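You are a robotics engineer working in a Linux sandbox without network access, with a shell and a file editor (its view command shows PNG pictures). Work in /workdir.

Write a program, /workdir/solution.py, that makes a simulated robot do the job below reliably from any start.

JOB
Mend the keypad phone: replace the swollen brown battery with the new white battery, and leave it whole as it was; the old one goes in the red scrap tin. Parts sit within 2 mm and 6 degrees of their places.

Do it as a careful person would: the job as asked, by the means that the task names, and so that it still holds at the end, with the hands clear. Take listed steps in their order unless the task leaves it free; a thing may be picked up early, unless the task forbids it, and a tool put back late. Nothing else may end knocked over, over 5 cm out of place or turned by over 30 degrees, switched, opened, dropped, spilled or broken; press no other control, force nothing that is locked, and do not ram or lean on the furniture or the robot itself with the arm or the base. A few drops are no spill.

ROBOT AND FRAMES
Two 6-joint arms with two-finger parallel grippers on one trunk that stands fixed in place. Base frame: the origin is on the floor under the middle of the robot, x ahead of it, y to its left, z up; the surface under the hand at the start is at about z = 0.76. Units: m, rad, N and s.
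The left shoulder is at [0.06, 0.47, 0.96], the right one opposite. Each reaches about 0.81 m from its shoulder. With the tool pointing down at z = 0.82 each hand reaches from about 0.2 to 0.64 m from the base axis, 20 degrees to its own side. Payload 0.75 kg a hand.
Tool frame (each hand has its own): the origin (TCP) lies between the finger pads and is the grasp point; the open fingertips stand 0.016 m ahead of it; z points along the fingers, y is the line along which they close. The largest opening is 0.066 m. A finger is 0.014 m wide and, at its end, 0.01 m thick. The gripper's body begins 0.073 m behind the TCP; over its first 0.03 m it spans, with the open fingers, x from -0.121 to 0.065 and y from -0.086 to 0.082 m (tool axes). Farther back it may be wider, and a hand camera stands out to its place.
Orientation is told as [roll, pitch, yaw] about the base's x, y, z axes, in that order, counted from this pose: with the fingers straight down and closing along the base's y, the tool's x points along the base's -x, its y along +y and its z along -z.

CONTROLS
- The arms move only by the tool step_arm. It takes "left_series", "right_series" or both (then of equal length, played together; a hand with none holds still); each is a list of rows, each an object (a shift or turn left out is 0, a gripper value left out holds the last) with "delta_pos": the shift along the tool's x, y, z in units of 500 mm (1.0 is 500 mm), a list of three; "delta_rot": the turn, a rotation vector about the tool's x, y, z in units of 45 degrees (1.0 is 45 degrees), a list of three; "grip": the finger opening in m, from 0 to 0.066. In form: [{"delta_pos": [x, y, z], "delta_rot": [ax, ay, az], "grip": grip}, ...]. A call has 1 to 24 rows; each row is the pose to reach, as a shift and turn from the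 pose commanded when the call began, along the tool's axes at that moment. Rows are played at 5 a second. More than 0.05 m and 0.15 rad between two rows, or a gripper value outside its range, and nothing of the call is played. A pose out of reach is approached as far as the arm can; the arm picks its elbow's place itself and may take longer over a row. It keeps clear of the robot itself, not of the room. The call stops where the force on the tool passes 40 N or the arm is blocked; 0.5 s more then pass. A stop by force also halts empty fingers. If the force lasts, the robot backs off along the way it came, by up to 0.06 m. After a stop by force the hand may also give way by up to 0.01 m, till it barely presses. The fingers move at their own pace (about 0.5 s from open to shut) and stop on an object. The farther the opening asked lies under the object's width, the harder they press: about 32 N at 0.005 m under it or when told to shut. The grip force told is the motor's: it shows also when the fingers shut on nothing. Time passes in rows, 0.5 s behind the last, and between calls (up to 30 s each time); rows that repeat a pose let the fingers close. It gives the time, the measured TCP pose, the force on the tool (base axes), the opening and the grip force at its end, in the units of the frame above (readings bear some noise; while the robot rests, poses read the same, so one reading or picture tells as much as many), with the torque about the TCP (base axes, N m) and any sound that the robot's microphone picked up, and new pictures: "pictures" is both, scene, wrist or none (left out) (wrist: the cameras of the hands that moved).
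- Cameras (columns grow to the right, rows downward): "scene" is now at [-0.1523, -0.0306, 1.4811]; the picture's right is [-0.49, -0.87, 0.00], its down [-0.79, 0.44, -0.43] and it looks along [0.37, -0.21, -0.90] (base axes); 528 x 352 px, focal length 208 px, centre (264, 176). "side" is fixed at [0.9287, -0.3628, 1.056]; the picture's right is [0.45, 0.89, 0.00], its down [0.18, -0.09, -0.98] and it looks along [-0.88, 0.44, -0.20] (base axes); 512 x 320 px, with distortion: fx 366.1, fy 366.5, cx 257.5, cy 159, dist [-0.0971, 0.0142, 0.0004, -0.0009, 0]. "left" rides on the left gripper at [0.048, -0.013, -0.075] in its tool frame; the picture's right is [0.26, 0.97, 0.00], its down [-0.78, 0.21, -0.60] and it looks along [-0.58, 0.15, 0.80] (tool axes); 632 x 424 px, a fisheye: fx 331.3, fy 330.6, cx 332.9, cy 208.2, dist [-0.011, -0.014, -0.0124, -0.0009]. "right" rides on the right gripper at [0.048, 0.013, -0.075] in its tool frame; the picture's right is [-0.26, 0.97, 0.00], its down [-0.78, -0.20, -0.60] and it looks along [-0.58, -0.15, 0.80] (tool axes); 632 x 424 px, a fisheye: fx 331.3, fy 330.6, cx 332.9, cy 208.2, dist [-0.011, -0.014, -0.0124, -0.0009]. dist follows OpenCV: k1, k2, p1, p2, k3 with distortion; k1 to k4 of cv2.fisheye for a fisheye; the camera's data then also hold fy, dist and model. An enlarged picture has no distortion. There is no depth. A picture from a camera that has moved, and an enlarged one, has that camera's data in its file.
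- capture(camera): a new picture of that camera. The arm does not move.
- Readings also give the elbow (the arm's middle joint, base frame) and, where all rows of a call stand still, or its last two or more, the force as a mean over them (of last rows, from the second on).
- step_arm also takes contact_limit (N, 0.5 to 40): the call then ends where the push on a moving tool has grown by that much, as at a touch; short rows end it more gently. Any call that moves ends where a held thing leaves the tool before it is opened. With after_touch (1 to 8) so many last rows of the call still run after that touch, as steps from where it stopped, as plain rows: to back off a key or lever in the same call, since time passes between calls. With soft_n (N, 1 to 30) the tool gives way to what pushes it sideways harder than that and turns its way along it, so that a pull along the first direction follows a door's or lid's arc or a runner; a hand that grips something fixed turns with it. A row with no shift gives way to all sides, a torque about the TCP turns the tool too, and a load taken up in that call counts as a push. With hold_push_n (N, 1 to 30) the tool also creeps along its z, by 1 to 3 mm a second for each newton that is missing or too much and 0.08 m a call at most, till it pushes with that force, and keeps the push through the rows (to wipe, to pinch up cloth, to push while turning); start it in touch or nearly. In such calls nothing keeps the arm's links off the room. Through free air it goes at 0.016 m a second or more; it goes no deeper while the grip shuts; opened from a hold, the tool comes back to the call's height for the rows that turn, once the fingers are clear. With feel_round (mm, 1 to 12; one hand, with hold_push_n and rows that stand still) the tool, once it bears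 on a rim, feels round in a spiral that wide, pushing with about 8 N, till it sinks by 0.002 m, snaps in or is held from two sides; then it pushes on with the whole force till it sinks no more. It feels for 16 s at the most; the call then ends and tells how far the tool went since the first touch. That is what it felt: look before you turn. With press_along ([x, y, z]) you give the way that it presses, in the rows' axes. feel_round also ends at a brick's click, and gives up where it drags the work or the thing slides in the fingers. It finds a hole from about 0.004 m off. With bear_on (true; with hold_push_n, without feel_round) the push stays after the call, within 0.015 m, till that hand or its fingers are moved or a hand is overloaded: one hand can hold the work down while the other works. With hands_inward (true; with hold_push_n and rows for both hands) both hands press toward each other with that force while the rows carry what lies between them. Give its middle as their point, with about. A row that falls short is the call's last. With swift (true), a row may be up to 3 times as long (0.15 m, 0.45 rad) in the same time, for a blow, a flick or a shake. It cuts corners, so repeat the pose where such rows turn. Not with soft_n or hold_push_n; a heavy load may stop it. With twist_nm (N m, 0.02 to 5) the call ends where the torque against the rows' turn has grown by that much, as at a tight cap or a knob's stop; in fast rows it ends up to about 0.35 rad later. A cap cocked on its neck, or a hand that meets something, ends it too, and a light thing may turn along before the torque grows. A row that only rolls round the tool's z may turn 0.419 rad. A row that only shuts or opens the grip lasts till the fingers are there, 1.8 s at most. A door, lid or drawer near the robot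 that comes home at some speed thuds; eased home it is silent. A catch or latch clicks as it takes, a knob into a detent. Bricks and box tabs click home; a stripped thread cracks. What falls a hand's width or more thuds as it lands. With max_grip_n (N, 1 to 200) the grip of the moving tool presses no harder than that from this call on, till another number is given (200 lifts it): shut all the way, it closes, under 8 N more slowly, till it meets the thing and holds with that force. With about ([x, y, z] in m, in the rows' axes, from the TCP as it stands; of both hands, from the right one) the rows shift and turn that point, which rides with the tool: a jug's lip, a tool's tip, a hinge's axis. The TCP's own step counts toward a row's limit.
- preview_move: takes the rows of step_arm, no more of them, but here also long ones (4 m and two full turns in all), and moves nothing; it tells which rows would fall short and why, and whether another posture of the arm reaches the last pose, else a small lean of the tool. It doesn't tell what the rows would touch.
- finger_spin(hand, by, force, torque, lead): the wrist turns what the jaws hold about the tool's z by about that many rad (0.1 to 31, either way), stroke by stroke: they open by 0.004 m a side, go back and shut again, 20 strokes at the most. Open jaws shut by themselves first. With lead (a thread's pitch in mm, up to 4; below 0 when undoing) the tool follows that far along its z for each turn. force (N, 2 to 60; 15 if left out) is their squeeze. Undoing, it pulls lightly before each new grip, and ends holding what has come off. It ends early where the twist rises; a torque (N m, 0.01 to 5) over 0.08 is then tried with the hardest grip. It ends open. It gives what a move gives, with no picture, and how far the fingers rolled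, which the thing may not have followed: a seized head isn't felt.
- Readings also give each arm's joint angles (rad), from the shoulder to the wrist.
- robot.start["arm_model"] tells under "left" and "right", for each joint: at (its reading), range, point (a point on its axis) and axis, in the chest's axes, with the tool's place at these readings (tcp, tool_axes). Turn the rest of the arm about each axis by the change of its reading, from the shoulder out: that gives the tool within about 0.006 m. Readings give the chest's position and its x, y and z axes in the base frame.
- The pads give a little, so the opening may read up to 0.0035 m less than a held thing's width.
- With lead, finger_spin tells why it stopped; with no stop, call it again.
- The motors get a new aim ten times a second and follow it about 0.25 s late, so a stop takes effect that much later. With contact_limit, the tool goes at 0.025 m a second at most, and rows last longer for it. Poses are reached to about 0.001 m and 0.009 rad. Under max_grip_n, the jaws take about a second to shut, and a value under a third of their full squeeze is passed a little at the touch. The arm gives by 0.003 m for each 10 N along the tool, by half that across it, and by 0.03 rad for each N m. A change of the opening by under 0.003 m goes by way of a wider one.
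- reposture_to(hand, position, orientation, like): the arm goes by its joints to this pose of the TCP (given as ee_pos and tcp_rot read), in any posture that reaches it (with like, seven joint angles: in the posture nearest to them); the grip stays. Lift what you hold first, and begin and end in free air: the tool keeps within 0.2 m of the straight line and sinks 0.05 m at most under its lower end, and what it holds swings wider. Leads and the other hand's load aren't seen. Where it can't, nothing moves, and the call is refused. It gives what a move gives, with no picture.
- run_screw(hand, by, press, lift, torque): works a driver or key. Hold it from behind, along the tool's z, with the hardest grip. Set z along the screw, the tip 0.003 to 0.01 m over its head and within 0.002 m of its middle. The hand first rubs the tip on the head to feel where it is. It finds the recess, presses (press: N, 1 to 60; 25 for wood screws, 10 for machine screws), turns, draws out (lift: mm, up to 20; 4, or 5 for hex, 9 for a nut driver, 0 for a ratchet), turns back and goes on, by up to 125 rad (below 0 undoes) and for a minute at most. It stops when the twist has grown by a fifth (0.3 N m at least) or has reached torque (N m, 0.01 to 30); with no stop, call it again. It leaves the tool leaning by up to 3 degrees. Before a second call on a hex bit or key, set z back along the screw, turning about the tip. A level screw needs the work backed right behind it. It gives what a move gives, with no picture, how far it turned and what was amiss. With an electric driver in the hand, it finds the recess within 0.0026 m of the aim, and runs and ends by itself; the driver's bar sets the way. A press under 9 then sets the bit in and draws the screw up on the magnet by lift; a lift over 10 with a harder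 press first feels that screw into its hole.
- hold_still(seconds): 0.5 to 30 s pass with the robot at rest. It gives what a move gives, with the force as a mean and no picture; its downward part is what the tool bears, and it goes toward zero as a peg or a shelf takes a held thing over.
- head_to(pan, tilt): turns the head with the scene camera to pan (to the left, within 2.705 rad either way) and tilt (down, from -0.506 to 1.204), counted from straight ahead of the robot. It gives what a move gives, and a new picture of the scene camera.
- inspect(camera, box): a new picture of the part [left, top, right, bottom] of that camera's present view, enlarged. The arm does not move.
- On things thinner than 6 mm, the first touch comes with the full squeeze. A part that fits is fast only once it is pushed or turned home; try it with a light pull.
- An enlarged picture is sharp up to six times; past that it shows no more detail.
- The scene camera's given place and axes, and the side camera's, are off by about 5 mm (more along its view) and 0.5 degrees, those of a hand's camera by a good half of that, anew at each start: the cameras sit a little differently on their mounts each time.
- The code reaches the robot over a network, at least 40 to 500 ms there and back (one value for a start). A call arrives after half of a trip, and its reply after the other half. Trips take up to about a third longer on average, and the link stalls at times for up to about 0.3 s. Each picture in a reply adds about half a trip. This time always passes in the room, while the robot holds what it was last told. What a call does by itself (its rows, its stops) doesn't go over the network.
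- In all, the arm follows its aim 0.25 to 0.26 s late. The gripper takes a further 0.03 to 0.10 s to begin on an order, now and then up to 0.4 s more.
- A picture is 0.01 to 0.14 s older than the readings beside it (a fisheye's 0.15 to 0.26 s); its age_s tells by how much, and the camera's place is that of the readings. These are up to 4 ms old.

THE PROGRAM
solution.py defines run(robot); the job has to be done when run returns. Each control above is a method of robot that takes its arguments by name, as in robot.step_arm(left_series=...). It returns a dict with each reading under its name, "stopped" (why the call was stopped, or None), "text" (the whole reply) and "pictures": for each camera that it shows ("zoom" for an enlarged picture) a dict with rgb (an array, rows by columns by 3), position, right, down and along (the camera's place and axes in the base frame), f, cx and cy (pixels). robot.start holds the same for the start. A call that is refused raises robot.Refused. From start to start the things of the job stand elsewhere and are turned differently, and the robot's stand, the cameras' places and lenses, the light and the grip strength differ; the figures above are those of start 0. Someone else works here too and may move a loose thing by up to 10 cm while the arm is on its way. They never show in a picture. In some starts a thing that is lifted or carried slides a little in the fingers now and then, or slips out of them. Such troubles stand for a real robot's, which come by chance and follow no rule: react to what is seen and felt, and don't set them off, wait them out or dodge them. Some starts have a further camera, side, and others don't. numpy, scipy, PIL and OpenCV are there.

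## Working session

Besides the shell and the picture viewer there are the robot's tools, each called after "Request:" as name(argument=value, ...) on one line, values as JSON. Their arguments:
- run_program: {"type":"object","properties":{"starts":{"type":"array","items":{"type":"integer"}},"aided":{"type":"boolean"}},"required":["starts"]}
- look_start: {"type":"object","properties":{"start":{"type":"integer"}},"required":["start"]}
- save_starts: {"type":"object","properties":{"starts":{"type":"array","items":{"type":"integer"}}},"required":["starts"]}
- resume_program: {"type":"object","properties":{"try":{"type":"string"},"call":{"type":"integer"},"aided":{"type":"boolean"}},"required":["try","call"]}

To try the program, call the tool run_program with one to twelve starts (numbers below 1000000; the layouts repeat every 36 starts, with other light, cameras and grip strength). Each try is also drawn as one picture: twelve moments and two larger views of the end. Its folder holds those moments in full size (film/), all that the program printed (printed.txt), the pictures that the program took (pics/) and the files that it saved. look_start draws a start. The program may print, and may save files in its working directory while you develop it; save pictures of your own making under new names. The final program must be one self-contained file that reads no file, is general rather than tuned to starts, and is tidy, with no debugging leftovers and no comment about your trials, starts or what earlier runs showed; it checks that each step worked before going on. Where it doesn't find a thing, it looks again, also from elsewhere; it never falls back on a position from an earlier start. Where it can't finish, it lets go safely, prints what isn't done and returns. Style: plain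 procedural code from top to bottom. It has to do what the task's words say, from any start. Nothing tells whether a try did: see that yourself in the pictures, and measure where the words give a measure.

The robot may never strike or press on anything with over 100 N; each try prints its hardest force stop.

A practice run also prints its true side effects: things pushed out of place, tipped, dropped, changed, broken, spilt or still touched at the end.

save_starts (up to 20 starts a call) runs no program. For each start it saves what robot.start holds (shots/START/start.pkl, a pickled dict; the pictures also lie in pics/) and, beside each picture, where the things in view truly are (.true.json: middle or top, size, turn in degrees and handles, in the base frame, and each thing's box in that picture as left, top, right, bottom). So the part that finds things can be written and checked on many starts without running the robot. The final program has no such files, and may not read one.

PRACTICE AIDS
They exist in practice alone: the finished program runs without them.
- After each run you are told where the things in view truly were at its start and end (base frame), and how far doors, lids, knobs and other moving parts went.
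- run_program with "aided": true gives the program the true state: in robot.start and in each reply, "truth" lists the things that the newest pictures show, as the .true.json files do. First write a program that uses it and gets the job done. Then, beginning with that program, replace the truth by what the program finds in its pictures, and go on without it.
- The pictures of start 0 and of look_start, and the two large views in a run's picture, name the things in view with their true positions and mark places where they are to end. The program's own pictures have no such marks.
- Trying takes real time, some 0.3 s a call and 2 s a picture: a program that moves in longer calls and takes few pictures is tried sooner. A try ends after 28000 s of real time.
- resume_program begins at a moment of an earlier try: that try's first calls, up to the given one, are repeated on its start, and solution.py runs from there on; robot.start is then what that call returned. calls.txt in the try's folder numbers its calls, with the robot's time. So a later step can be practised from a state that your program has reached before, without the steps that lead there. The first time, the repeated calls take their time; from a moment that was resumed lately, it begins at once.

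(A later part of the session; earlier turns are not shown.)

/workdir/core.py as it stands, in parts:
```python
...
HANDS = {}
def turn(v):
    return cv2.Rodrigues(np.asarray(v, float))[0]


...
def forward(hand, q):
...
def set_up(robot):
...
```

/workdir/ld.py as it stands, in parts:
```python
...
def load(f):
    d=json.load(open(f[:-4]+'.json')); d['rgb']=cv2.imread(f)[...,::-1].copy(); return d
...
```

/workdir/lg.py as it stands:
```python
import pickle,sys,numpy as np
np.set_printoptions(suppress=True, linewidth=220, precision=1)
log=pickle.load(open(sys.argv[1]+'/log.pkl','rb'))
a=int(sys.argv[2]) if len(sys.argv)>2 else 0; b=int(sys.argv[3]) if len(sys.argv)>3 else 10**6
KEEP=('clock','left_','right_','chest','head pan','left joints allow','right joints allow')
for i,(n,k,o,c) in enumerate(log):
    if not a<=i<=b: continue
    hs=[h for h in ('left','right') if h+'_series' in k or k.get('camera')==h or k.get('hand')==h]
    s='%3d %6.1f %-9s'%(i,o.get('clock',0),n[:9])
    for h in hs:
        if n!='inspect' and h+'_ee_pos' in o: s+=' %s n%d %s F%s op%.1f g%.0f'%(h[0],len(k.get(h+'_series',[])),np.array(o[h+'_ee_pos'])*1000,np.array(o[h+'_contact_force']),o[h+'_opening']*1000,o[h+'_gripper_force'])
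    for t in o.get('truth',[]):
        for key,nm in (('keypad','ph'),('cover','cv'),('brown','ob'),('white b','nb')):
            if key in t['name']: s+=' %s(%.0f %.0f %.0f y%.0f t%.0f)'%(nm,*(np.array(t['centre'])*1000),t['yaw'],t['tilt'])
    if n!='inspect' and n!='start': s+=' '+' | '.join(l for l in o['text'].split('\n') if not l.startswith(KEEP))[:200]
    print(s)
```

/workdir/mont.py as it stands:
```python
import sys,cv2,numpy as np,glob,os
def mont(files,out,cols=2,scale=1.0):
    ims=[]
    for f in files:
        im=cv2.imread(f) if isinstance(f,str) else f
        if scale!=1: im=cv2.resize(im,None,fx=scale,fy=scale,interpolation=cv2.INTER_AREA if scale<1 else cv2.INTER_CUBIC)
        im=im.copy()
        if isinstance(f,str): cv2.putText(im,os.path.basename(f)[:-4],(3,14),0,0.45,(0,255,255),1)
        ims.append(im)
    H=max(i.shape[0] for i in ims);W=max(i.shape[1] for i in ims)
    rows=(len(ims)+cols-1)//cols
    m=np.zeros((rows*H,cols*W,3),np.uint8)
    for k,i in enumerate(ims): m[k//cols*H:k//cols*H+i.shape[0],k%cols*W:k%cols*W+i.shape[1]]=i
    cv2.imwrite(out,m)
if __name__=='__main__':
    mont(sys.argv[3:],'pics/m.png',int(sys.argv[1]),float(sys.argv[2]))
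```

View /workdir/pics/m.png

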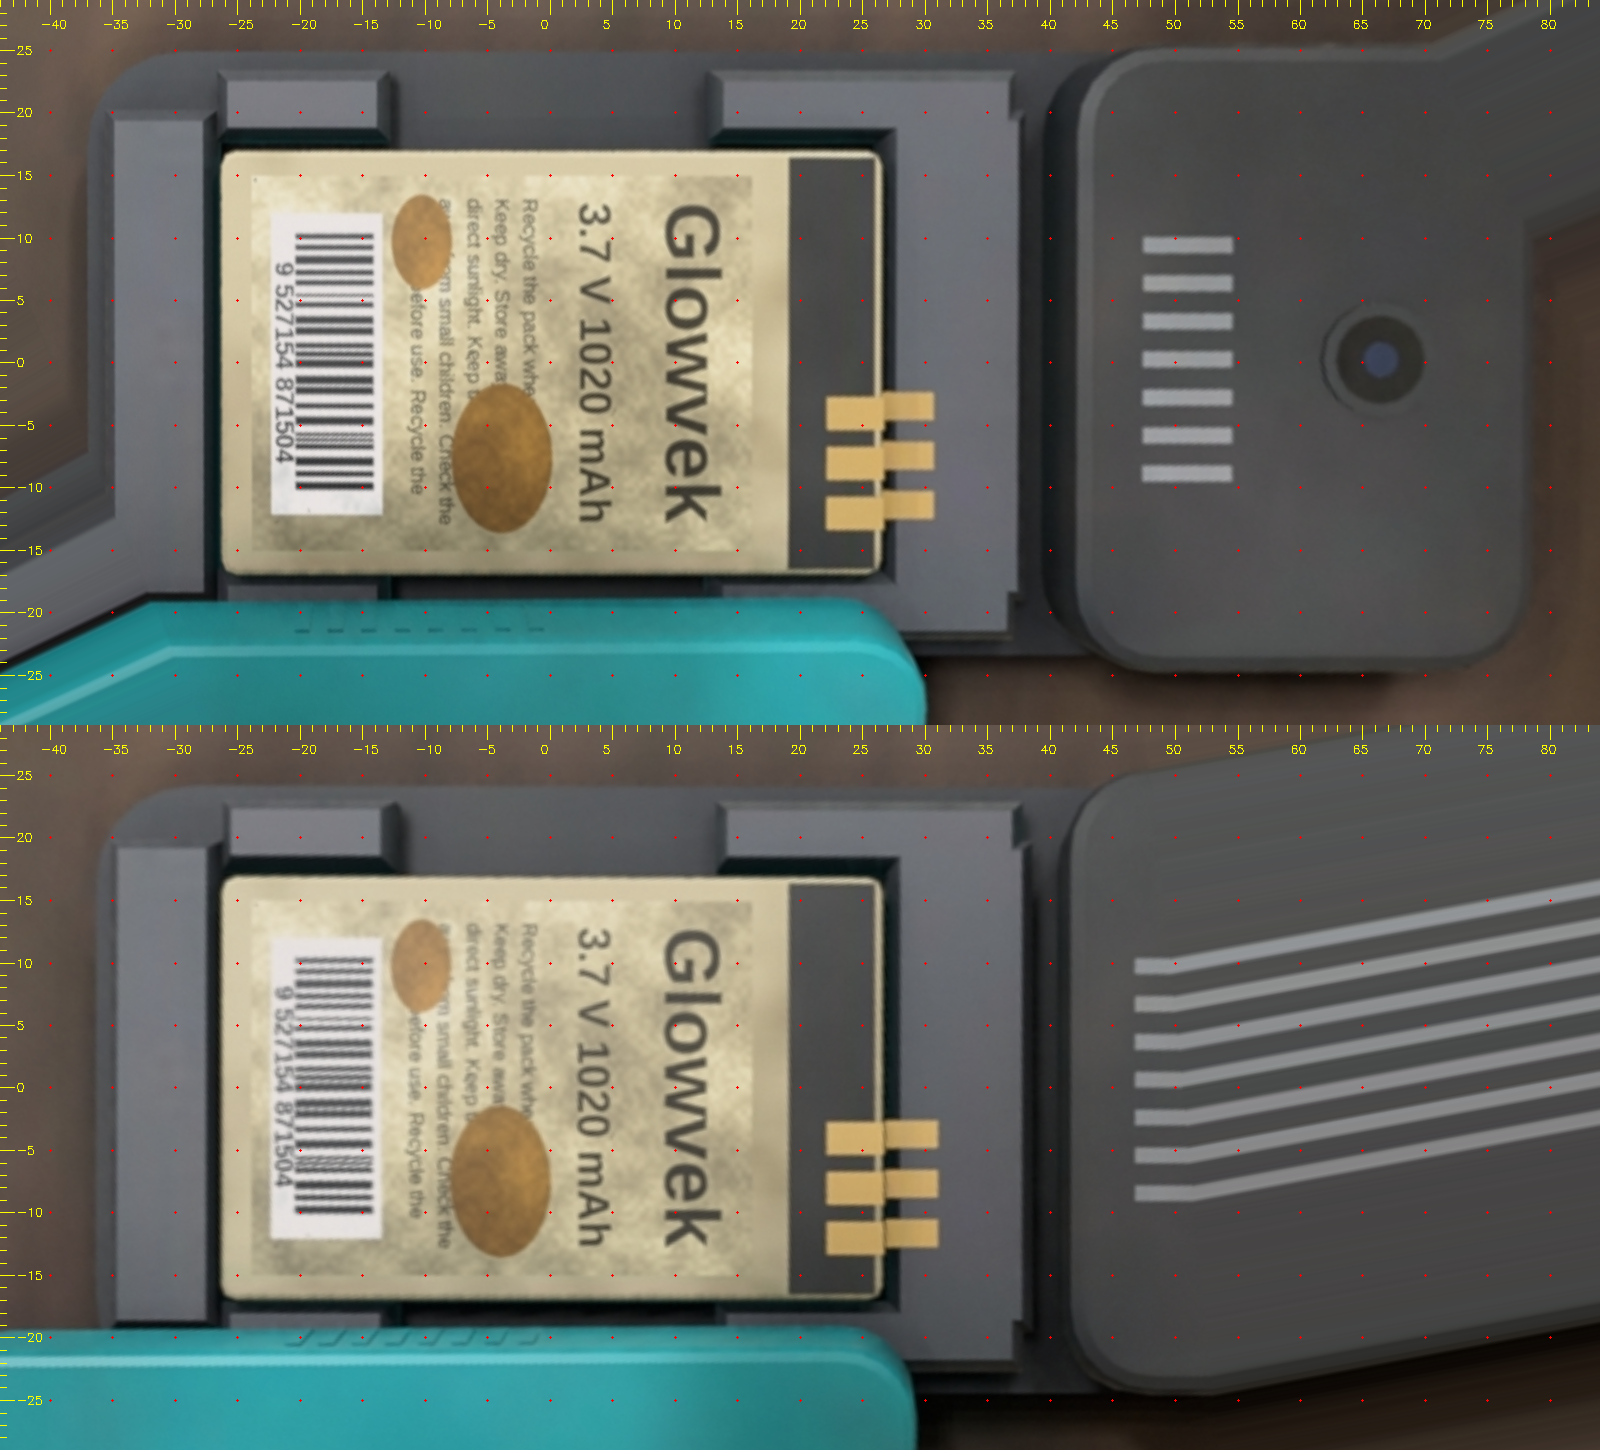

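```bash
cd /workdir && export OMP_NUM_THREADS=1 && python3 - <<'E'
import pickle,numpy as np
np.set_printoptions(suppress=True, linewidth=200, precision=4)
from core import *
for r in ('runs/011_start0','runs/019_start2','runs/018_start7'):
    try: s=pickle.load(open(r+'/log.pkl','rb'))[0][2]
    except Exception as e: print(r,e); continue
    class Rb: pass
    rb=Rb(); rb.start=s; set_up(rb)
    print(r,s['chest position'],s['chest axes'],s['head pan, tilt'],s['pictures']['scene']['position'])
    for n,h in HANDS.items():
        if r.endswith('0'): print(h['limits'].T, s['arm_model'][n]['range'][2])
        T,J=forward(h,np.zeros(6))
        # axes and points at zero
        R,t=np.eye(3),np.zeros(3)
        for axis,point,angle in zip(h['axes'],h['points'],-h['zero']):
            if r.endswith('0'): print('  ',R@axis,R@point+t)
            step=turn(axis*angle); t=t+R@(point-step@point); R=R@step
        if r.endswith('0'): print(T)
        print(n,h['points'][1],s[n+'_elbow'],h['points'][2])
E
python3 - <<'E'
import pickle
for s in range(0,36):
    st=pickle.load(open(f'shots/{s}/start.pkl','rb'))
    print(s,st['left_ee_pos'],st['right_ee_pos'],st['head pan, tilt'],st['chest position'],st['pictures']['scene']['position'],st['pictures']['scene']['f'],st['pictures']['left']['f'])
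E
```

```text
runs/011_start0 [0.0006, 0.0002, 0.9596] [[1.0, -0.0002, 0.0], [0.0002, 1.0, 0.0], [0.0, 0.0, 1.0]] [-0.51, 1.129] [-0.1523 -0.0306  1.4811]
[[-3.0543 -1.8151  0.0349 -3.0543 -1.8326 -3.0543]
 [ 3.0543  1.2217  3.1067  3.0543  2.1991  3.0543]] [0.0, 0.0]
   [ 0.  0. -1.] [0.0607 0.4702 0.9115]
   [0.0002 1.     0.    ] [0.0607 0.4702 0.9596]
   [0.0002 1.     0.    ] [0.1203 0.4702 1.2596]
   [-0.  0. -1.] [0.1202 0.4702 1.4596]
   [0.0001 1.     0.    ] [0.1203 0.4701 1.5596]
   [-0.0001  0.0001 -1.    ] [0.1203 0.4702 1.6643]
[[ 1.      0.0008 -0.0007  0.1202]
 [-0.0008  1.     -0.0001  0.4702]
 [ 0.0007  0.0001  1.      1.7593]
 [ 0.      0.      0.      1.    ]]
left [0.0607 0.4702 0.9596] [0.1556, 0.3445, 1.2232] [0.1567 0.3452 1.2217]
[[-3.0543 -1.8151  0.0349 -3.0543 -1.8326 -3.0543]
 [ 3.0543  1.2217  3.1067  3.0543  2.1991  3.0543]] [0.0, 0.0]
   [0. 0. 1.] [ 0.0605 -0.4698  0.9116]
   [0.0002 1.     0.    ] [ 0.0605 -0.4698  0.9596]
   [ 0.0002  1.     -0.    ] [ 0.12   -0.4698  1.2596]
   [-0. -0.  1.] [ 0.12   -0.4698  1.4597]
   [0.0002 1.     0.    ] [ 0.1201 -0.4699  1.5596]
   [-0.0001 -0.      1.    ] [ 0.12   -0.4698  1.6643]
[[ 1.     -0.0006 -0.0009  0.12  ]
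 [ 0.0006  1.     -0.     -0.4699]
 [ 0.0009  0.      1.      1.7593]
 [ 0.      0.      0.      1.    ]]
right [ 0.0605 -0.4698  0.9596] [0.1466, -0.3952, 1.2437] [ 0.1462 -0.3941  1.2433]
runs/019_start2 [-0.0004, 0.0009, 0.9596] [[1.0, 0.0, 0.0], [0.0, 1.0, 0.0], [0.0, 0.0, 1.0]] [0.215, 1.023] [-0.1386  0.015   1.4882]
left [0.0596 0.4709 0.9596] [0.147, 0.355, 1.2287] [0.1488 0.357  1.2291]
right [ 0.0596 -0.4691  0.9596] [0.1352, -0.3759, 1.2413] [ 0.1352 -0.3758  1.2409]
runs/018_start7 [Errno 2] No such file or directory: 'runs/018_start7/log.pkl'
0 [0.3358, 0.1088, 1.0399] [0.3682, -0.1977, 1.0383] [-0.51, 1.129] [0.0006, 0.0002, 0.9596] [-0.1523 -0.0306  1.4811] 207.7 331.3
1 [0.3605, 0.2136, 1.036] [0.2808, -0.0705, 1.0601] [-0.251, 0.838] [0.0002, -0.0006, 0.96] [-0.1284 -0.0202  1.5023] 228.2 331.3
2 [0.3322, 0.1221, 1.0309] [0.3229, -0.1448, 1.0317] [0.215, 1.023] [-0.0004, 0.0009, 0.9596] [-0.1386  0.015   1.4882] 270.8 331.3
3 [0.2783, 0.0853, 1.0543] [0.355, -0.2208, 1.0508] [-0.045, 0.942] [0.0006, -0.0011, 0.9596] [-0.1318 -0.0034  1.4941] 259.6 331.3
4 [0.2739, 0.0988, 1.0639] [0.3078, -0.1738, 1.0877] [0.037, 0.806] [0.0002, 0.0019, 0.9598] [-0.1237  0.0031  1.5041] 232.6 331.3
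5 [0.3367, 0.1094, 1.0086] [0.3563, -0.219, 1.069] [-0.206, 1.075] [-0.0004, 0.0, 0.9607] [-0.1405 -0.0138  1.4821] 246.9 331.3
6 [0.2848, 0.0551, 1.06] [0.3457, -0.2349, 1.0392] [-0.459, 0.953] [0.0001, -0.0004, 0.9598] [-0.1402 -0.033   1.4932] 248.4 331.3
7 [0.3746, 0.186, 1.0227] [0.3728, -0.1893, 1.002] [0.182, 0.948] [0.0006, -0.0001, 0.9597] [-0.1334  0.0136  1.4936] 263.6 331.3
8 [0.3357, 0.1101, 0.9945] [0.3727, -0.1866, 0.9973] [-0.253, 1.08] [-0.0006, -0.0001, 0.9611] [-0.143  -0.0165  1.4843] 213.6 331.3
9 [0.342, 0.0964, 1.0418] [0.3163, -0.1567, 1.025] [-0.316, 1.131] [0.0003, 0.0005, 0.959] [-0.1477 -0.0194  1.4809] 217.2 331.3
10 [0.3393, 0.0984, 1.0346] [0.2615, -0.1233, 1.092] [0.089, 1.131] [0.0004, -0.0001, 0.9599] [-0.1447  0.0056  1.481 ] 211.2 331.3
11 [0.2762, 0.0873, 1.0776] [0.3672, -0.2012, 1.0439] [-0.37, 0.798] [-0.0001, 0.0002, 0.9604] [-0.1294 -0.0301  1.5056] 220.1 331.3
12 [0.3549, 0.0144, 0.9931] [0.3295, -0.2577, 1.078] [0.005, 0.927] [0.0014, -0.0015, 0.9606] [-1.3090e-01  4.0000e-04  1.4952e+00] 251.0 331.3
13 [0.3494, 0.2313, 1.0877] [0.3234, -0.1434, 1.0232] [0.093, 1.035] [-0.001, -0.0006, 0.96] [-0.138   0.0065  1.4873] 257.4 331.3
14 [0.2694, 0.1097, 1.0691] [0.3843, -0.2261, 0.9921] [0.201, 0.899] [-0.0003, 0.0006, 0.959] [-0.1307  0.0155  1.4973] 260.1 331.3
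15 [0.3074, 0.1759, 1.0693] [0.2732, -0.0977, 1.0771] [-0.061, 1.112] [0.0, -0.0015, 0.9596] [-0.1432 -0.0039  1.4823] 238.8 331.3
16 [0.3181, 0.155, 1.0523] [0.391, -0.1478, 0.9692] [0.363, 0.93] [0.0001, 0.0004, 0.96] [-0.136   0.0271  1.495 ] 197.8 331.3
17 [0.3489, 0.0618, 1.0258] [0.3566, -0.2195, 1.0329] [0.061, 1.096] [-0.0007, -0.0005, 0.9609] [-0.1422  0.004   1.4832] 202.5 331.3
18 [0.3267, 0.1346, 1.042] [0.3666, -0.2041, 1.0255] [-0.099, 1.147] [-0.0004, -0.0001, 0.9599] [-0.146  -0.0061  1.48  ] 269.1 331.3
19 [0.3388, 0.1054, 1.0435] [0.2651, -0.117, 1.068] [-0.115, 0.93] [-0.0001, 0.0006, 0.9593] [-0.1316 -0.0088  1.4949] 262.3 331.3
20 [0.3376, 0.1056, 0.9974] [0.3108, -0.1714, 1.0909] [-0.229, 1.136] [-0.0006, -0.0005, 0.9602] [-0.1465 -0.014   1.4807] 251.4 331.3
21 [0.3801, 0.1738, 0.9703] [0.3222, -0.1477, 1.0312] [-0.25, 0.911] [-0.0003, -0.0007, 0.9597] [-0.1323 -0.0191  1.4964] 273.4 331.3
22 [0.3447, 0.0785, 1.0004] [0.3593, -0.2116, 1.0453] [-0.194, 0.738] [0.0001, 0.0001, 0.9603] [-0.1225 -0.0165  1.5106] 215.0 331.3
23 [0.3514, 0.0414, 1.0178] [0.3776, -0.293, 1.1012] [0.12, 0.955] [0.0006, -0.0006, 0.9598] [-0.133   0.0089  1.4931] 208.9 331.3
24 [0.3206, 0.1496, 1.0191] [0.2816, -0.0679, 1.055] [-0.213, 1.066] [0.0005, -0.0003, 0.9598] [-0.1414 -0.0142  1.4852] 251.5 331.3
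25 [0.3266, 0.1373, 1.0548] [0.3295, -0.132, 1.0252] [-0.232, 1.091] [-0.0002, 0.0001, 0.9597] [-0.1433 -0.0151  1.4836] 211.6 331.3
26 [0.2718, 0.1014, 1.0716] [0.3463, -0.2346, 1.0633] [-0.312, 0.948] [-0.0009, -0.0002, 0.96] [-0.1357 -0.023   1.4936] 237.4 331.3
27 [0.3508, 0.0516, 1.024] [0.3643, -0.2048, 1.0299] [-0.517, 0.829] [-0.0011, -0.0003, 0.961] [-0.1361 -0.0403  1.5028] 220.6 331.3
28 [0.265, 0.1173, 1.0837] [0.2673, -0.1108, 1.0693] [-0.312, 1.049] [-0.0008, 0.0002, 0.9598] [-0.142  -0.0209  1.4864] 251.6 331.3
29 [0.2747, 0.0914, 1.0657] [0.3526, -0.2244, 1.0018] [-0.323, 1.007] [-0.0006, 0.0, 0.9598] [-0.1395 -0.0225  1.4893] 224.1 331.3
30 [0.3224, 0.1475, 1.0438] [0.386, -0.1592, 0.9719] [-0.023, 0.777] [0.0003, 0.0005, 0.9601] [-0.1228 -0.002   1.5073] 214.2 331.3
31 [0.3387, 0.1052, 1.0459] [0.38, -0.2409, 1.0364] [-0.414, 1.0] [0.0005, 0.0011, 0.9603] [-0.1415 -0.0288  1.4897] 255.5 331.3
32 [0.326, 0.1399, 1.0269] [0.3723, -0.1888, 0.9912] [-0.052, 0.834] [0.0002, -0.001, 0.96] [-0.1257 -0.0043  1.5025] 208.8 331.3
33 [0.344, 0.08, 0.9706] [0.3168, -0.1556, 1.0693] [-0.155, 1.121] [0.001, 0.0005, 0.9599] [-0.1445 -0.0098  1.4816] 204.3 331.3
34 [0.3261, 0.1378, 1.0561] [0.3177, -0.1543, 1.0696] [0.052, 0.935] [0.0008, -0.001, 0.9598] [-0.1315  0.0041  1.4945] 272.9 331.3
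35 [0.3149, 0.1611, 1.0776] [0.3972, -0.1303, 0.9706] [-0.003, 0.784] [0.0011, -0.0006, 0.9595] [-1.2310e-01 -3.0000e-04  1.5067e+00] 205.6 331.3
```

```bash
cd /workdir && for r in 016_start2 017_start2 019_start2; do echo == $r; cut -c1-220 runs/$r/printed.txt | head -40; done; python3 lg.py runs/019_start2 14 45 | cut -c1-260
```

```text
== 016_start2
eye right [-0.87  0.19  3.15 -0.56  0.02  1.01] 0.8809523809523809
eye left [ 1.25  2.98  1.02 -0.15  0.05  0.16] 1.0
tip [-20.03  -4.05  39.16   0.67 -27.19  -2.85] 0.9838709677419355 [384.76 -37.07 776.13  -1.34  -1.58  11.46]
False 3 [  1.06 -11.96   2.75   0.68  -4.16   1.8 ]
tip [  0.22  -0.68  18.02  -0.33 -28.67  -0.07] 0.8387096774193549 [382.92 -37.18 775.2   -1.35  -1.45  11.65]
False 3 [  1.06 -11.12   2.95  -0.13  -5.02   1.78]
tip [ -0.05   0.04   6.61  -0.25 -28.56  -0.09] 0.8225806451612904 [383.75 -37.51 775.71  -1.2   -1.64  11.78]
False 3 [  1.06 -10.38   2.29  -2.42  -8.32   4.03]
0.0492 18.3
0.0493 31.9
tip [  0.45  -0.06  -4.17  -0.2  -29.13  -0.09] 0.8225806451612904 [383.67 -38.39 776.31  -1.24  -1.55  11.75]
clear 0.03272062090504742
L 4 [ 56.15   2.76   7.   -22.33  34.65  43.21] [-3.2  2.2  8.2]
L 8 [ 55.97   2.97   6.69 -22.29  34.66  43.18] [ 4.9 -2.6 15.2]
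L 12 [ 55.83   2.71   6.95 -22.33  34.77  43.27] [ 3.7 -2.3 19.1]
F 1 [-0.7 -0.9 -0.6] [ 2.9 -1.5 19.9] [ 0.52 -0.56 -0.14  0.05  0.06 -0.06] [ 56.48   3.58   6.45 -22.28  34.84  43.45]
tip [  0.22   0.14  -3.95  -0.48 -28.95  -0.31] 0.8548387096774194 [384.55 -39.   775.98  -0.98  -1.63  11.97]
      truth teal battery cover [0.386, -0.042, 0.771] -81.0 0 [0.767, 0.776] [0.05, 0.079, 0.008]
      truth black keypad phone [0.404, -0.039, 0.768] -81.0 0 [0.76, 0.776] [0.05, 0.116, 0.016]
   call 32 step_arm heard: pop
F 2 [ 1.3 -0.3 -3.5] [ 3.  -1.4 20.1] [ 0.52 -0.56 -0.14  0.05  0.06 -0.06] [ 56.35   3.32   6.71 -22.33  34.93  43.49]
tip [  0.29   0.11  -3.97  -0.42 -28.94  -0.29] 0.8225806451612904 [384.47 -38.99 775.99  -1.03  -1.65  11.93]
      truth teal battery cover [0.386, -0.042, 0.772] -81.0 0 [0.768, 0.776] [0.05, 0.079, 0.008]
      truth black keypad phone [0.404, -0.039, 0.768] -81.0 0 [0.76, 0.776] [0.05, 0.116, 0.016]
   call 35 step_arm stopped in row 5 (right hand): the held thing left the tool; the commanded pose is now the measured one
   call 39 step_arm left hand out of reach, approached as far as the arm can: row 9 (row 9: the arm would meet the other arm; short by 0.003 m and 0.035 rad)
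   call 40 step_arm left hand out of reach, approached as far as the arm can: row 3 (row 3: the arm would meet the other arm; short by 0.011 m and 0.035 rad)
   call 41 step_arm left hand out of reach, approached as far as the arm can: row 3 (row 3: the arm would meet the other arm; short by 0.004 m and 0.017 rad)
   call 47 step_arm left hand out of reach, approached as far as the arm can: row 15 (row 15: the arm would meet the other arm; short by 0.005 m and 0.07 rad)
   call 48 step_arm left hand out of reach, approached as far as the arm can: row 4 (row 4: the arm would meet the other arm; short by 0.014 m and 0.017 rad)
   call 49 step_arm left hand out of reach, approached as far as the arm can: row 5 (row 5: the arm would meet the other arm; short by 0.015 m and 0.017 rad)
   call 51 step_arm left hand out of reach, approached as far as the arm can: row 23 (row 23: the arm would meet the other arm; short by 0.003 m and 0.105 rad)
   call 52 step_arm left hand out of reach, approached as far as the arm can: row 1 (row 1: the arm would meet the other arm; short by 0.008 m and 0.122 rad)
   call 53 step_arm left hand out of reach, approached as far as the arm can: row 8 (row 8: the arm would meet the other arm; short by 0.004 m and 0.035 rad)
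   call 54 step_arm left hand out of reach, approached as far as the arm can: row 11 (row 11: the arm would meet the other arm; short by 0.007 m and 0.052 rad)
== 017_start2
eye right [-0.89  0.19  3.14 -0.62  0.03  1.13] 0.9523809523809523
centre q [ 0  1 -4  0  2  0] aim-q [ -1 -14  12   2  -6   0] tau [ 0.33 -0.09  0.22  0.13  0.33 -0.01] [ 0.75 -0.4  21.12 -0.2   0.14 -0.1 ]
zero q [ 0  1 -4  0  2  0] aim-q [ -1 -14  12   2  -6   0] tau [ 0.06 -0.28  0.2   0.05  0.38 -0.02] 
zero q [ 0  1 -4  0  2  0] aim-q [ -1 -14  12   2  -6   0] tau [-0.2   0.2   0.42 -0.03  0.36 -0.04] 
zero q [ 0  1 -4  0  2  0] aim-q [ -1 -14  12   2  -6   0] tau [-0.43 -0.01  0.35 -0.09  0.38  0.02] 
zero q [ 0  1 -4  0  2  0] aim-q [ -1 -14  12   2  -6   0] tau [-0.5  -0.29  0.12 -0.15  0.3  -0.01] [ 0.62 -0.49 21.2  -0.24  0.17 -0.1 ]
p0.02 q [ 0  1 -4  0  4  0] aim-q [ -1 -14  11   2  -8   0] tau [-0.24  0.07  0.49 -0.05  0.44 -0.02] 
p0.02 q [ 0  0 -4  0  4  0] aim-q [ -1 -13  12   2  -8   0] tau [-0.06 -0.51  0.01  0.    0.3  -0.02] 
p0.02 q [ 0  0 -4  0  4  0] aim-q [ -1 -13  12   2  -8   0] tau [-0.5  -0.2   0.23 -0.15  0.35 -0.03] 
p0.02 q [ 0  0 -4  0  4  0] aim-q [ -1 -13  12   2  -8   0] tau [-0.07 -0.21  0.15  0.02  0.28  0.02] 
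p0.02 q [ 0  0 -4  0  4  0] aim-q [ -1 -13  12   2  -8   0] tau [-0.32  0.42  0.3  -0.02  0.11  0.03] 
p0.02 q [ 0  0 -4  0  4  0] aim-q [ -1 -13  12   2  -8   0] tau [ 0.5  -0.02 -0.12  0.23 -0.01  0.01] [ 0.48 -0.56 21.39 -0.28  0.16 -0.08]
p0.2 q [ 0  0 -4  0  4  0] aim-q [  0 -14  13   2  -8   0] tau [ 0.11 -1.06 -1.31  0.02 -0.55  0.  ] 
p0.2 q [ 0  0 -4  2  4  0] aim-q [ -1 -13  12   0  -8   0] tau [ 0.05 -0.35 -0.68  0.   -0.32 -0.02] 
p0.2 q [ 0  0 -4  2  4  0] aim-q [  0 -14  13   0  -8   0] tau [-0.29 -0.49 -0.04 -0.07  0.25 -0.01] 
p0.2 q [ 0  0 -4  2  4  0] aim-q [ -1 -13  12   0  -8   0] tau [0.3  0.35 0.62 0.15 0.44 0.02] 
p0.2 q [ 0  0 -4  2  4  0] aim-q [  0 -14  13   0  -8   0] tau [-0.36 -0.44 -0.1  -0.1   0.17 -0.  ] 
p0.2 q [ 0  0 -4  2  5  0] aim-q [ -1 -13  12   0  -9   0] tau [0.27 0.05 0.09 0.14 0.11 0.01] [ 0.6  -0.51 21.79 -0.22  0.17 -0.11]
p1 q [ 0  0 -4  2  5  0] aim-q [  1 -16  17   0 -11   1] tau [-0.12  0.97  2.29  0.05  1.45 -0.02] 
p1 q [ 0  0 -4  2  5  0] aim-q [ -1 -13  12   0  -9   0] tau [-0.18 -0.7  -0.87 -0.06 -0.35 -0.01] 
p1 q [ 0  0 -2  2  4  0] aim-q [  1 -16  15   0 -10   1] tau [0.35 1.38 2.72 0.19 1.64 0.01] 
p1 q [ 0  0 -2  2  4  0] aim-q [ -1 -13  10   0  -8   0] tau [ 0.54 -0.3  -0.17  0.25  0.02  0.07] 
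p1 q [ 0  0 -2  2  4  0] aim-q [  1 -16  15   0 -10   1] tau [-0.01  0.16  0.02 -0.04 -0.02 -0.02] 
p1 q [ 0  0 -2  2  4  0] aim-q [ -1 -13  10   0  -8   0] tau [-0.11 -0.39 -0.17 -0.03  0.05 -0.  ] [ 0.08 -0.89 21.32 -0.29  0.26 -0.11]
p3 q [ 0  0 -2  2  4  0] aim-q [ -1  -8  11   0 -14   0] tau [-0.17 -0.68 -1.52 -0.07 -1.09 -0.02] 
p3 q [ 0  0 -2  2  4  0] aim-q [ -1 -13  10   0  -8   0] tau [-0.03 -0.01  0.63  0.02  0.56 -0.  ] 
p3 q [ 0  0 -2  2  0  0] aim-q [ -1  -8  11   0 -10   0] tau [-0.02  0.89  1.32  0.07  0.62  0.02] 
p3 q [ 0  0 -2  2  2  0] aim-q [ -1 -13  10   0  -6   0] tau [ 0.16 -0.67 -0.6   0.07 -0.1  -0.01] 
p3 q [ 0  0 -2  2  2  0] aim-q [ -1  -8  11   0 -12   0] tau [-0.15  0.55  0.62 -0.05  0.17 -0.01] 
p3 q [ 0  0 -2  2  2  0] aim-q [ -1 -13  10   0  -6   0] tau [-0.35 -0.21 -0.1  -0.15  0.1  -0.03] [ 0.47 -0.62 21.31 -0.21  0.17 -0.12]
r0.5 q [ 0  0 -2  2  2  0] aim-q [ -1 -13  10   0  -6   0] tau [-0.39 -0.07  0.07 -0.13  0.16  0.02] 
r0.5 q [ 0  0 -2  2  2  0] aim-q [ -1 -13  10   0  -6   0] tau [-0.65  0.13  0.23 -0.22  0.22 -0.01] 
r0.5 q [ 0  0 -2  2  2  0] aim-q [ -1 -13  10   0  -6   0] tau [-0.2  -0.23 -0.   -0.04  0.17  0.03] 
r0.5 q [ 0  0 -2  2  2  0] aim-q [ -1 -13  10   0  -6   0] tau [ 0.33 -0.3   0.03  0.13  0.22 -0.02] 
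r0.5 q [ 0  0 -2  2  2  0] aim-q [ -1 -13  10   0  -6   0] tau [ 0.18 -0.04  0.11  0.08  0.19 -0.02] 
r0.5 q [ 0  0 -2  2  2  0] aim-q [ -1 -13  10   0  -6   0] tau [ 0.27 -0.01  0.28  0.13  0.31 -0.  ] [ 0.46 -0.75 21.55 -0.21  0.18 -0.13]
r3 q [ 0  0 -2  2  2  0] aim-q [ -1 -13  10   0  -6   3] tau [ 0.29 -0.11  0.02  0.14  0.11 -0.01] 
r3 q [ 0  0 -2  2  4  0] aim-q [ -1 -13  10   0  -8   0] tau [-0.25  0.13  0.15 -0.05  0.14 -0.01] 
r3 q [ 0  0 -2  2  4  0] aim-q [ -1 -13  10   0  -8   3] tau [-0.12 -0.14  0.12 -0.07  0.22 -0.02] 
r3 q [ 0  0 -2  2  4  0] aim-q [ -1 -13  10   0  -8   0] tau [-0.46 -0.28 -0.07 -0.15  0.11 -0.  ] 
== 019_start2
eye right [-0.87  0.18  3.16 -0.56  0.03  1.01] 0.8452380952380952
eye left [ 1.25  2.98  1.   -0.15  0.06  0.17] 0.9761904761904762
L tip [ 56.5    5.85  14.43 -22.13  34.49  43.27] 0.9032258064516129 [381.72 -32.42 772.11   2.07  -0.14   7.43]
tip [-18.85  -3.13  42.07   0.53 -27.04  -2.71] 0.9516129032258065 [383.91 -37.08 776.03  -1.29  -1.55  11.54]
True 2 [  0.84  -3.87  14.22 -10.06 -17.73  13.88]
tip [  0.52   0.77  20.31   0.11 -28.66   0.1 ] 0.7741935483870968 [383.63 -37.95 775.32  -1.36  -1.5   11.43]
True 3 [  0.58  -2.02  12.65 -10.01 -18.27  15.46]
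tip [ -0.52  -0.83   4.88  -0.06 -28.37  -0.25] 0.7419354838709677 [383.82 -37.03 775.94  -1.23  -1.53  11.58]
False 3 [  0.58  -2.31  12.65 -11.2  -16.39  17.53]
0.0492 18.5
tip [  0.65   0.12  -4.5   -0.17 -28.53  -0.41] 0.7903225806451613 [382.94 -37.37 774.86  -1.24  -1.46  12.08]
L [ 57.12   1.51   5.32 -22.25  34.8   43.03] [-6.5  4.2  9.7]
   call 27 step_arm heard: pop
   call 30 step_arm heard: thud | stopped in row 7 (right hand): the held thing left the tool; the commanded pose is now the measured one
tip [  2.36  -2.25  24.03   0.43 -11.25  -0.73] 0.0967741935483871 [379.04 -30.41 776.69   1.87  -0.29   8.21]
tip [ -0.25  -0.31  18.08  -0.01 -11.25  -0.82] 0.24193548387096775 [379.39 -30.16 774.19   1.76  -0.45   8.98]
tip [ -1.15   1.89   4.68  -0.02 -11.25  -0.99] 0.3387096774193548 [380.61 -30.34 772.14   1.97  -0.64   9.98]
0.0479 9.3
tip [ -1.62   1.33  -6.14  -0.24 -10.96  -0.18] 0.4838709677419355 [381.11 -30.81 772.7    2.25  -0.83  10.09]
tip [  2.88   0.42  -4.07  -0.01 -10.76   0.13] 0.3225806451612903 [375.36 -29.23 788.06   2.46  -0.76   9.68]
 14   26.7 step_arm  r n4 [378.2 -38.8 811.8] F[-0.1 -0.7 -0.8] op66.0 g0 ph(403 -37 768 y-81 t0) nb(415 163 763 y50 t0) cv(385 -40 772 y-81 t0) 
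 15    0.0 inspect   ph(403 -37 768 y-81 t0) nb(415 163 763 y50 t0) cv(385 -40 772 y-81 t0)
 16   28.6 step_arm  r n5 [379.2 -41.3 797.2] F[ 0.7 -0.7 -0.6] op66.0 g0 ph(403 -37 768 y-81 t0) nb(415 163 763 y50 t0) cv(385 -40 772 y-81 t0) 
 17   30.1 step_arm  r n4 [378.7 -38.9 798.8] F[ 0.   0.2 -0.1] op66.0 g0 ph(403 -37 768 y-81 t0) nb(415 163 763 y50 t0) cv(385 -40 772 y-81 t0) 
 18   31.6 step_arm  r n4 [378.9 -39.7 795. ] F[ 1.3  1.  -0.9] op66.0 g0 ph(403 -37 768 y-81 t0) nb(415 163 763 y50 t0) cv(385 -40 772 y-81 t0) 
 19    0.0 inspect   ph(403 -37 768 y-81 t0) nb(415 163 763 y50 t0) cv(385 -40 772 y-81 t0)
 20   33.3 step_arm  r n4 [378.8 -37.5 788.7] F[ 0.3  0.2 -0.9] op66.0 g0 ph(403 -37 768 y-81 t0) nb(415 163 763 y50 t0) cv(385 -40 772 y-81 t0) 
 21   34.8 step_arm  r n4 [378.8 -39.6 786.5] F[ 0.  -1.  -0.7] op66.0 g0 ph(403 -37 768 y-81 t0) nb(415 163 763 y50 t0) cv(385 -40 772 y-81 t0) 
 22   36.3 step_arm  r n4 [379.9 -39.1 785.7] F[-0.8 -1.8  0. ] op66.0 g0 ph(403 -37 768 y-81 t0) nb(415 163 763 y50 t0) cv(385 -40 772 y-81 t0) 
 23   38.2 step_arm  r n3 [380.2 -39.3 786.1] F[-1.2 -2.6  0.9] op49.2 g18 ph(403 -37 768 y-81 t0) nb(415 163 763 y50 t0) cv(385 -40 772 y-81 t0) 
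 24    0.0 inspect   ph(403 -37 768 y-81 t0) nb(415 163 763 y50 t0) cv(385 -40 772 y-81 t0)
 25   40.3 step_arm  l n6 [444.3 -13.7 788.7] F[ 7.9 -5.9  2.2] op0.1 g26 ph(403 -37 768 y-81 t0) nb(415 163 763 y50 t0) cv(385 -40 772 y-81 t0) 
 26   41.8 step_arm  l n4 [444.2 -13.6 789. ] F[-6.5  4.2  9.7] op0.1 g26 ph(403 -37 768 y-81 t0) nb(415 163 763 y50 t0) cv(385 -40 772 y-81 t0) 
 27   45.3 step_arm  r n14 [379. -38. 805.] F[ 2.6  6.3 -1. ] op49.2 g18 ph(402 -38 768 y-80 t0) nb(415 163 763 y50 t0) cv(384 -40 789 y-80 t0) heard: pop
 28   49.2 step_arm  r n12 [ 320.4 -218.   930. ] F[1.3 0.2 0.1] op48.9 g17 ph(402 -38 768 y-80 t0) nb(415 163 763 y50 t0) cv(324 -218 909 y-81 t1) 
 29   51.2 step_arm  l n7 [444.2 -13.2 813.7] F[ 3.8 -4.  -1.3] op0.1 g26 ph(402 -36 768 y-80 t0) nb(415 163 763 y50 t0) cv(324 -218 909 y-81 t1) 
 30   53.2 step_arm  r n10 [ 294.9 -313.3  948.3] F[-2.2 -1.   1.1] op39.7 g0 ph(402 -36 768 y-80 t0) nb(415 163 763 y50 t0) cv(271 -317 49 y26 t78) heard: thud | stopped in row 7 (right hand): the held thing left the tool; the commanded pose is now the measur
 31   55.6 step_arm  l n8 [440.   18.4 834. ] F[-3.8  4.  -1.3] op49.8 g0 ph(402 -36 768 y-80 t0) nb(415 163 763 y50 t0) cv(237 -339 4 y33 t0) 
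 32   59.0 step_arm  l n13 [382.1 -33.2 817.1] F[ 3.2 -7.   0.2] op49.8 g0 ph(402 -36 768 y-80 t0) nb(415 163 763 y50 t0) cv(237 -339 4 y33 t0) 
 33    0.0 inspect   ph(402 -36 768 y-80 t0) nb(415 163 763 y50 t0) cv(237 -339 4 y33 t0) ob(382 -40 770 y-80 t0)
 34   60.9 step_arm  l n4 [378.4 -31.2 799.4] F[  7.4 -12.7  -1.2] op49.8 g0 ph(402 -36 768 y-80 t0) nb(415 163 763 y50 t0) cv(237 -339 4 y33 t0) ob(382 -40 770 y-80 t0) 
 35   62.4 step_arm  l n4 [379.2 -32.2 806.8] F[-3.4  5.5 -1.5] op49.8 g0 ph(402 -36 768 y-80 t0) nb(415 163 763 y50 t0) cv(237 -339 4 y33 t0) ob(382 -40 770 y-80 t0) 
 36   63.9 step_arm  l n4 [378.4 -32.4 809.2] F[-1.5  1.8 -1.2] op49.8 g0 ph(402 -36 768 y-80 t0) nb(415 163 763 y50 t0) cv(237 -339 4 y33 t0) ob(382 -40 770 y-80 t0) 
 37    0.0 inspect   ph(402 -36 768 y-80 t0) nb(415 163 763 y50 t0) cv(237 -339 4 y33 t0) ob(382 -40 770 y-80 t0)
 38   65.8 step_arm  l n5 [381.2 -33.2 798. ] F[ 4.5 -8.7  1. ] op49.8 g0 ph(402 -36 768 y-80 t0) nb(415 163 763 y50 t0) cv(237 -339 4 y33 t0) ob(382 -40 770 y-80 t0) 
 39   67.3 step_arm  l n4 [380.7 -32.8 798.5] F[-4.8  8.9 -0.5] op49.8 g0 ph(402 -36 768 y-80 t0) nb(415 163 763 y50 t0) cv(237 -339 4 y33 t0) ob(382 -40 770 y-80 t0) 
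 40   68.8 step_arm  l n4 [379.6 -30.9 793.3] F[ 4.7 -8.8 -1.8] op49.8 g0 ph(402 -36 768 y-80 t0) nb(415 163 763 y50 t0) cv(237 -339 4 y33 t0) ob(382 -40 770 y-80 t0) 
 41    0.0 inspect   ph(402 -36 768 y-80 t0) nb(415 163 763 y50 t0) cv(237 -339 4 y33 t0) ob(382 -40 770 y-80 t0)
 42   70.5 step_arm  l n4 [383.2 -33.8 790.9] F[-5.3 11.5  1.6] op49.8 g0 ph(402 -36 768 y-80 t0) nb(415 163 763 y50 t0) cv(237 -339 4 y33 t0) ob(382 -40 770 y-80 t0) 
 43   72.0 step_arm  l n4 [380.1 -31.1 784.8] F[-4.9  8.8 -0.6] op49.8 g0 ph(402 -36 768 y-80 t0) nb(415 163 763 y50 t0) cv(237 -339 4 y33 t0) ob(382 -39 770 y-80 t0) 
 44   73.5 step_arm  l n4 [380.1 -31.9 783.3] F[-0.2 -0.1 -0.8] op49.8 g0 ph(402 -36 768 y-80 t0) nb(415 163 763 y50 t0) cv(237 -339 4 y33 t0) ob(382 -39 770 y-80 t0) 
 45   75.1 step_arm  l n3 [379.9 -32.1 783.4] F[-0.1  0.4 -0.7] op47.9 g9 ph(402 -36 768 y-81 t0) nb(415 163 763 y50 t0) cv(237 -339 4 y33 t0) ob(382 -39 770 y-80 t0) 
```

```bash
cd /workdir && ls runs/019_start2/pics/*zoom.png runs/016_start2/pics/*zoom.png | tr '\n' ' ' && python3 mont.py 3 0.8 runs/019_start2/pics/{007,013,015,024,033,069,073,077,081}_zoom.png 2>&1 | tail -1
```

```text
runs/016_start2/pics/002_zoom.png runs/016_start2/pics/005_zoom.png runs/016_start2/pics/009_zoom.png runs/016_start2/pics/013_zoom.png runs/016_start2/pics/018_zoom.png runs/016_start2/pics/026_zoom.png runs/016_start2/pics/037_zoom.png runs/016_start2/pics/039_zoom.png runs/016_start2/pics/045_zoom.png runs/016_start2/pics/051_zoom.png runs/016_start2/pics/056_zoom.png runs/016_start2/pics/061_zoom.png runs/016_start2/pics/068_zoom.png runs/019_start2/pics/002_zoom.png runs/019_start2/pics/005_zoom.png runs/019_start2/pics/006_zoom.png runs/019_start2/pics/010_zoom.png runs/019_start2/pics/015_zoom.png runs/019_start2/pics/019_zoom.png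 runs/019_start2/pics/023_zoom.png runs/019_start2/pics/029_zoom.png runs/019_start2/pics/041_zoom.png runs/019_start2/pics/046_zoom.png runs/019_start2/pics/051_zoom.png runs/019_start2/pics/057_zoom.png runs/019_start2/pics/059_zoom.png runs/019_start2/pics/068_zoom.png runs/019_start2/pics/072_zoom.png runs/019_start2/pics/076_zoom.png runs/019_start2/pics/080_zoom.png runs/019_start2/pics/085_zoom.png runs/019_start2/pics/089_zoom.png runs/019_start2/pics/092_zoom.png runs/019_start2/pics/096_zoom.png runs/019_start2/pics/099_zoom.png 
```

```bash
cd /workdir && python3 mont.py 3 0.85 runs/019_start2/pics/{006,015,023,029,068,072,076,080,089}_zoom.png 2>&1 | tail -1
```

```text
(no output)
```

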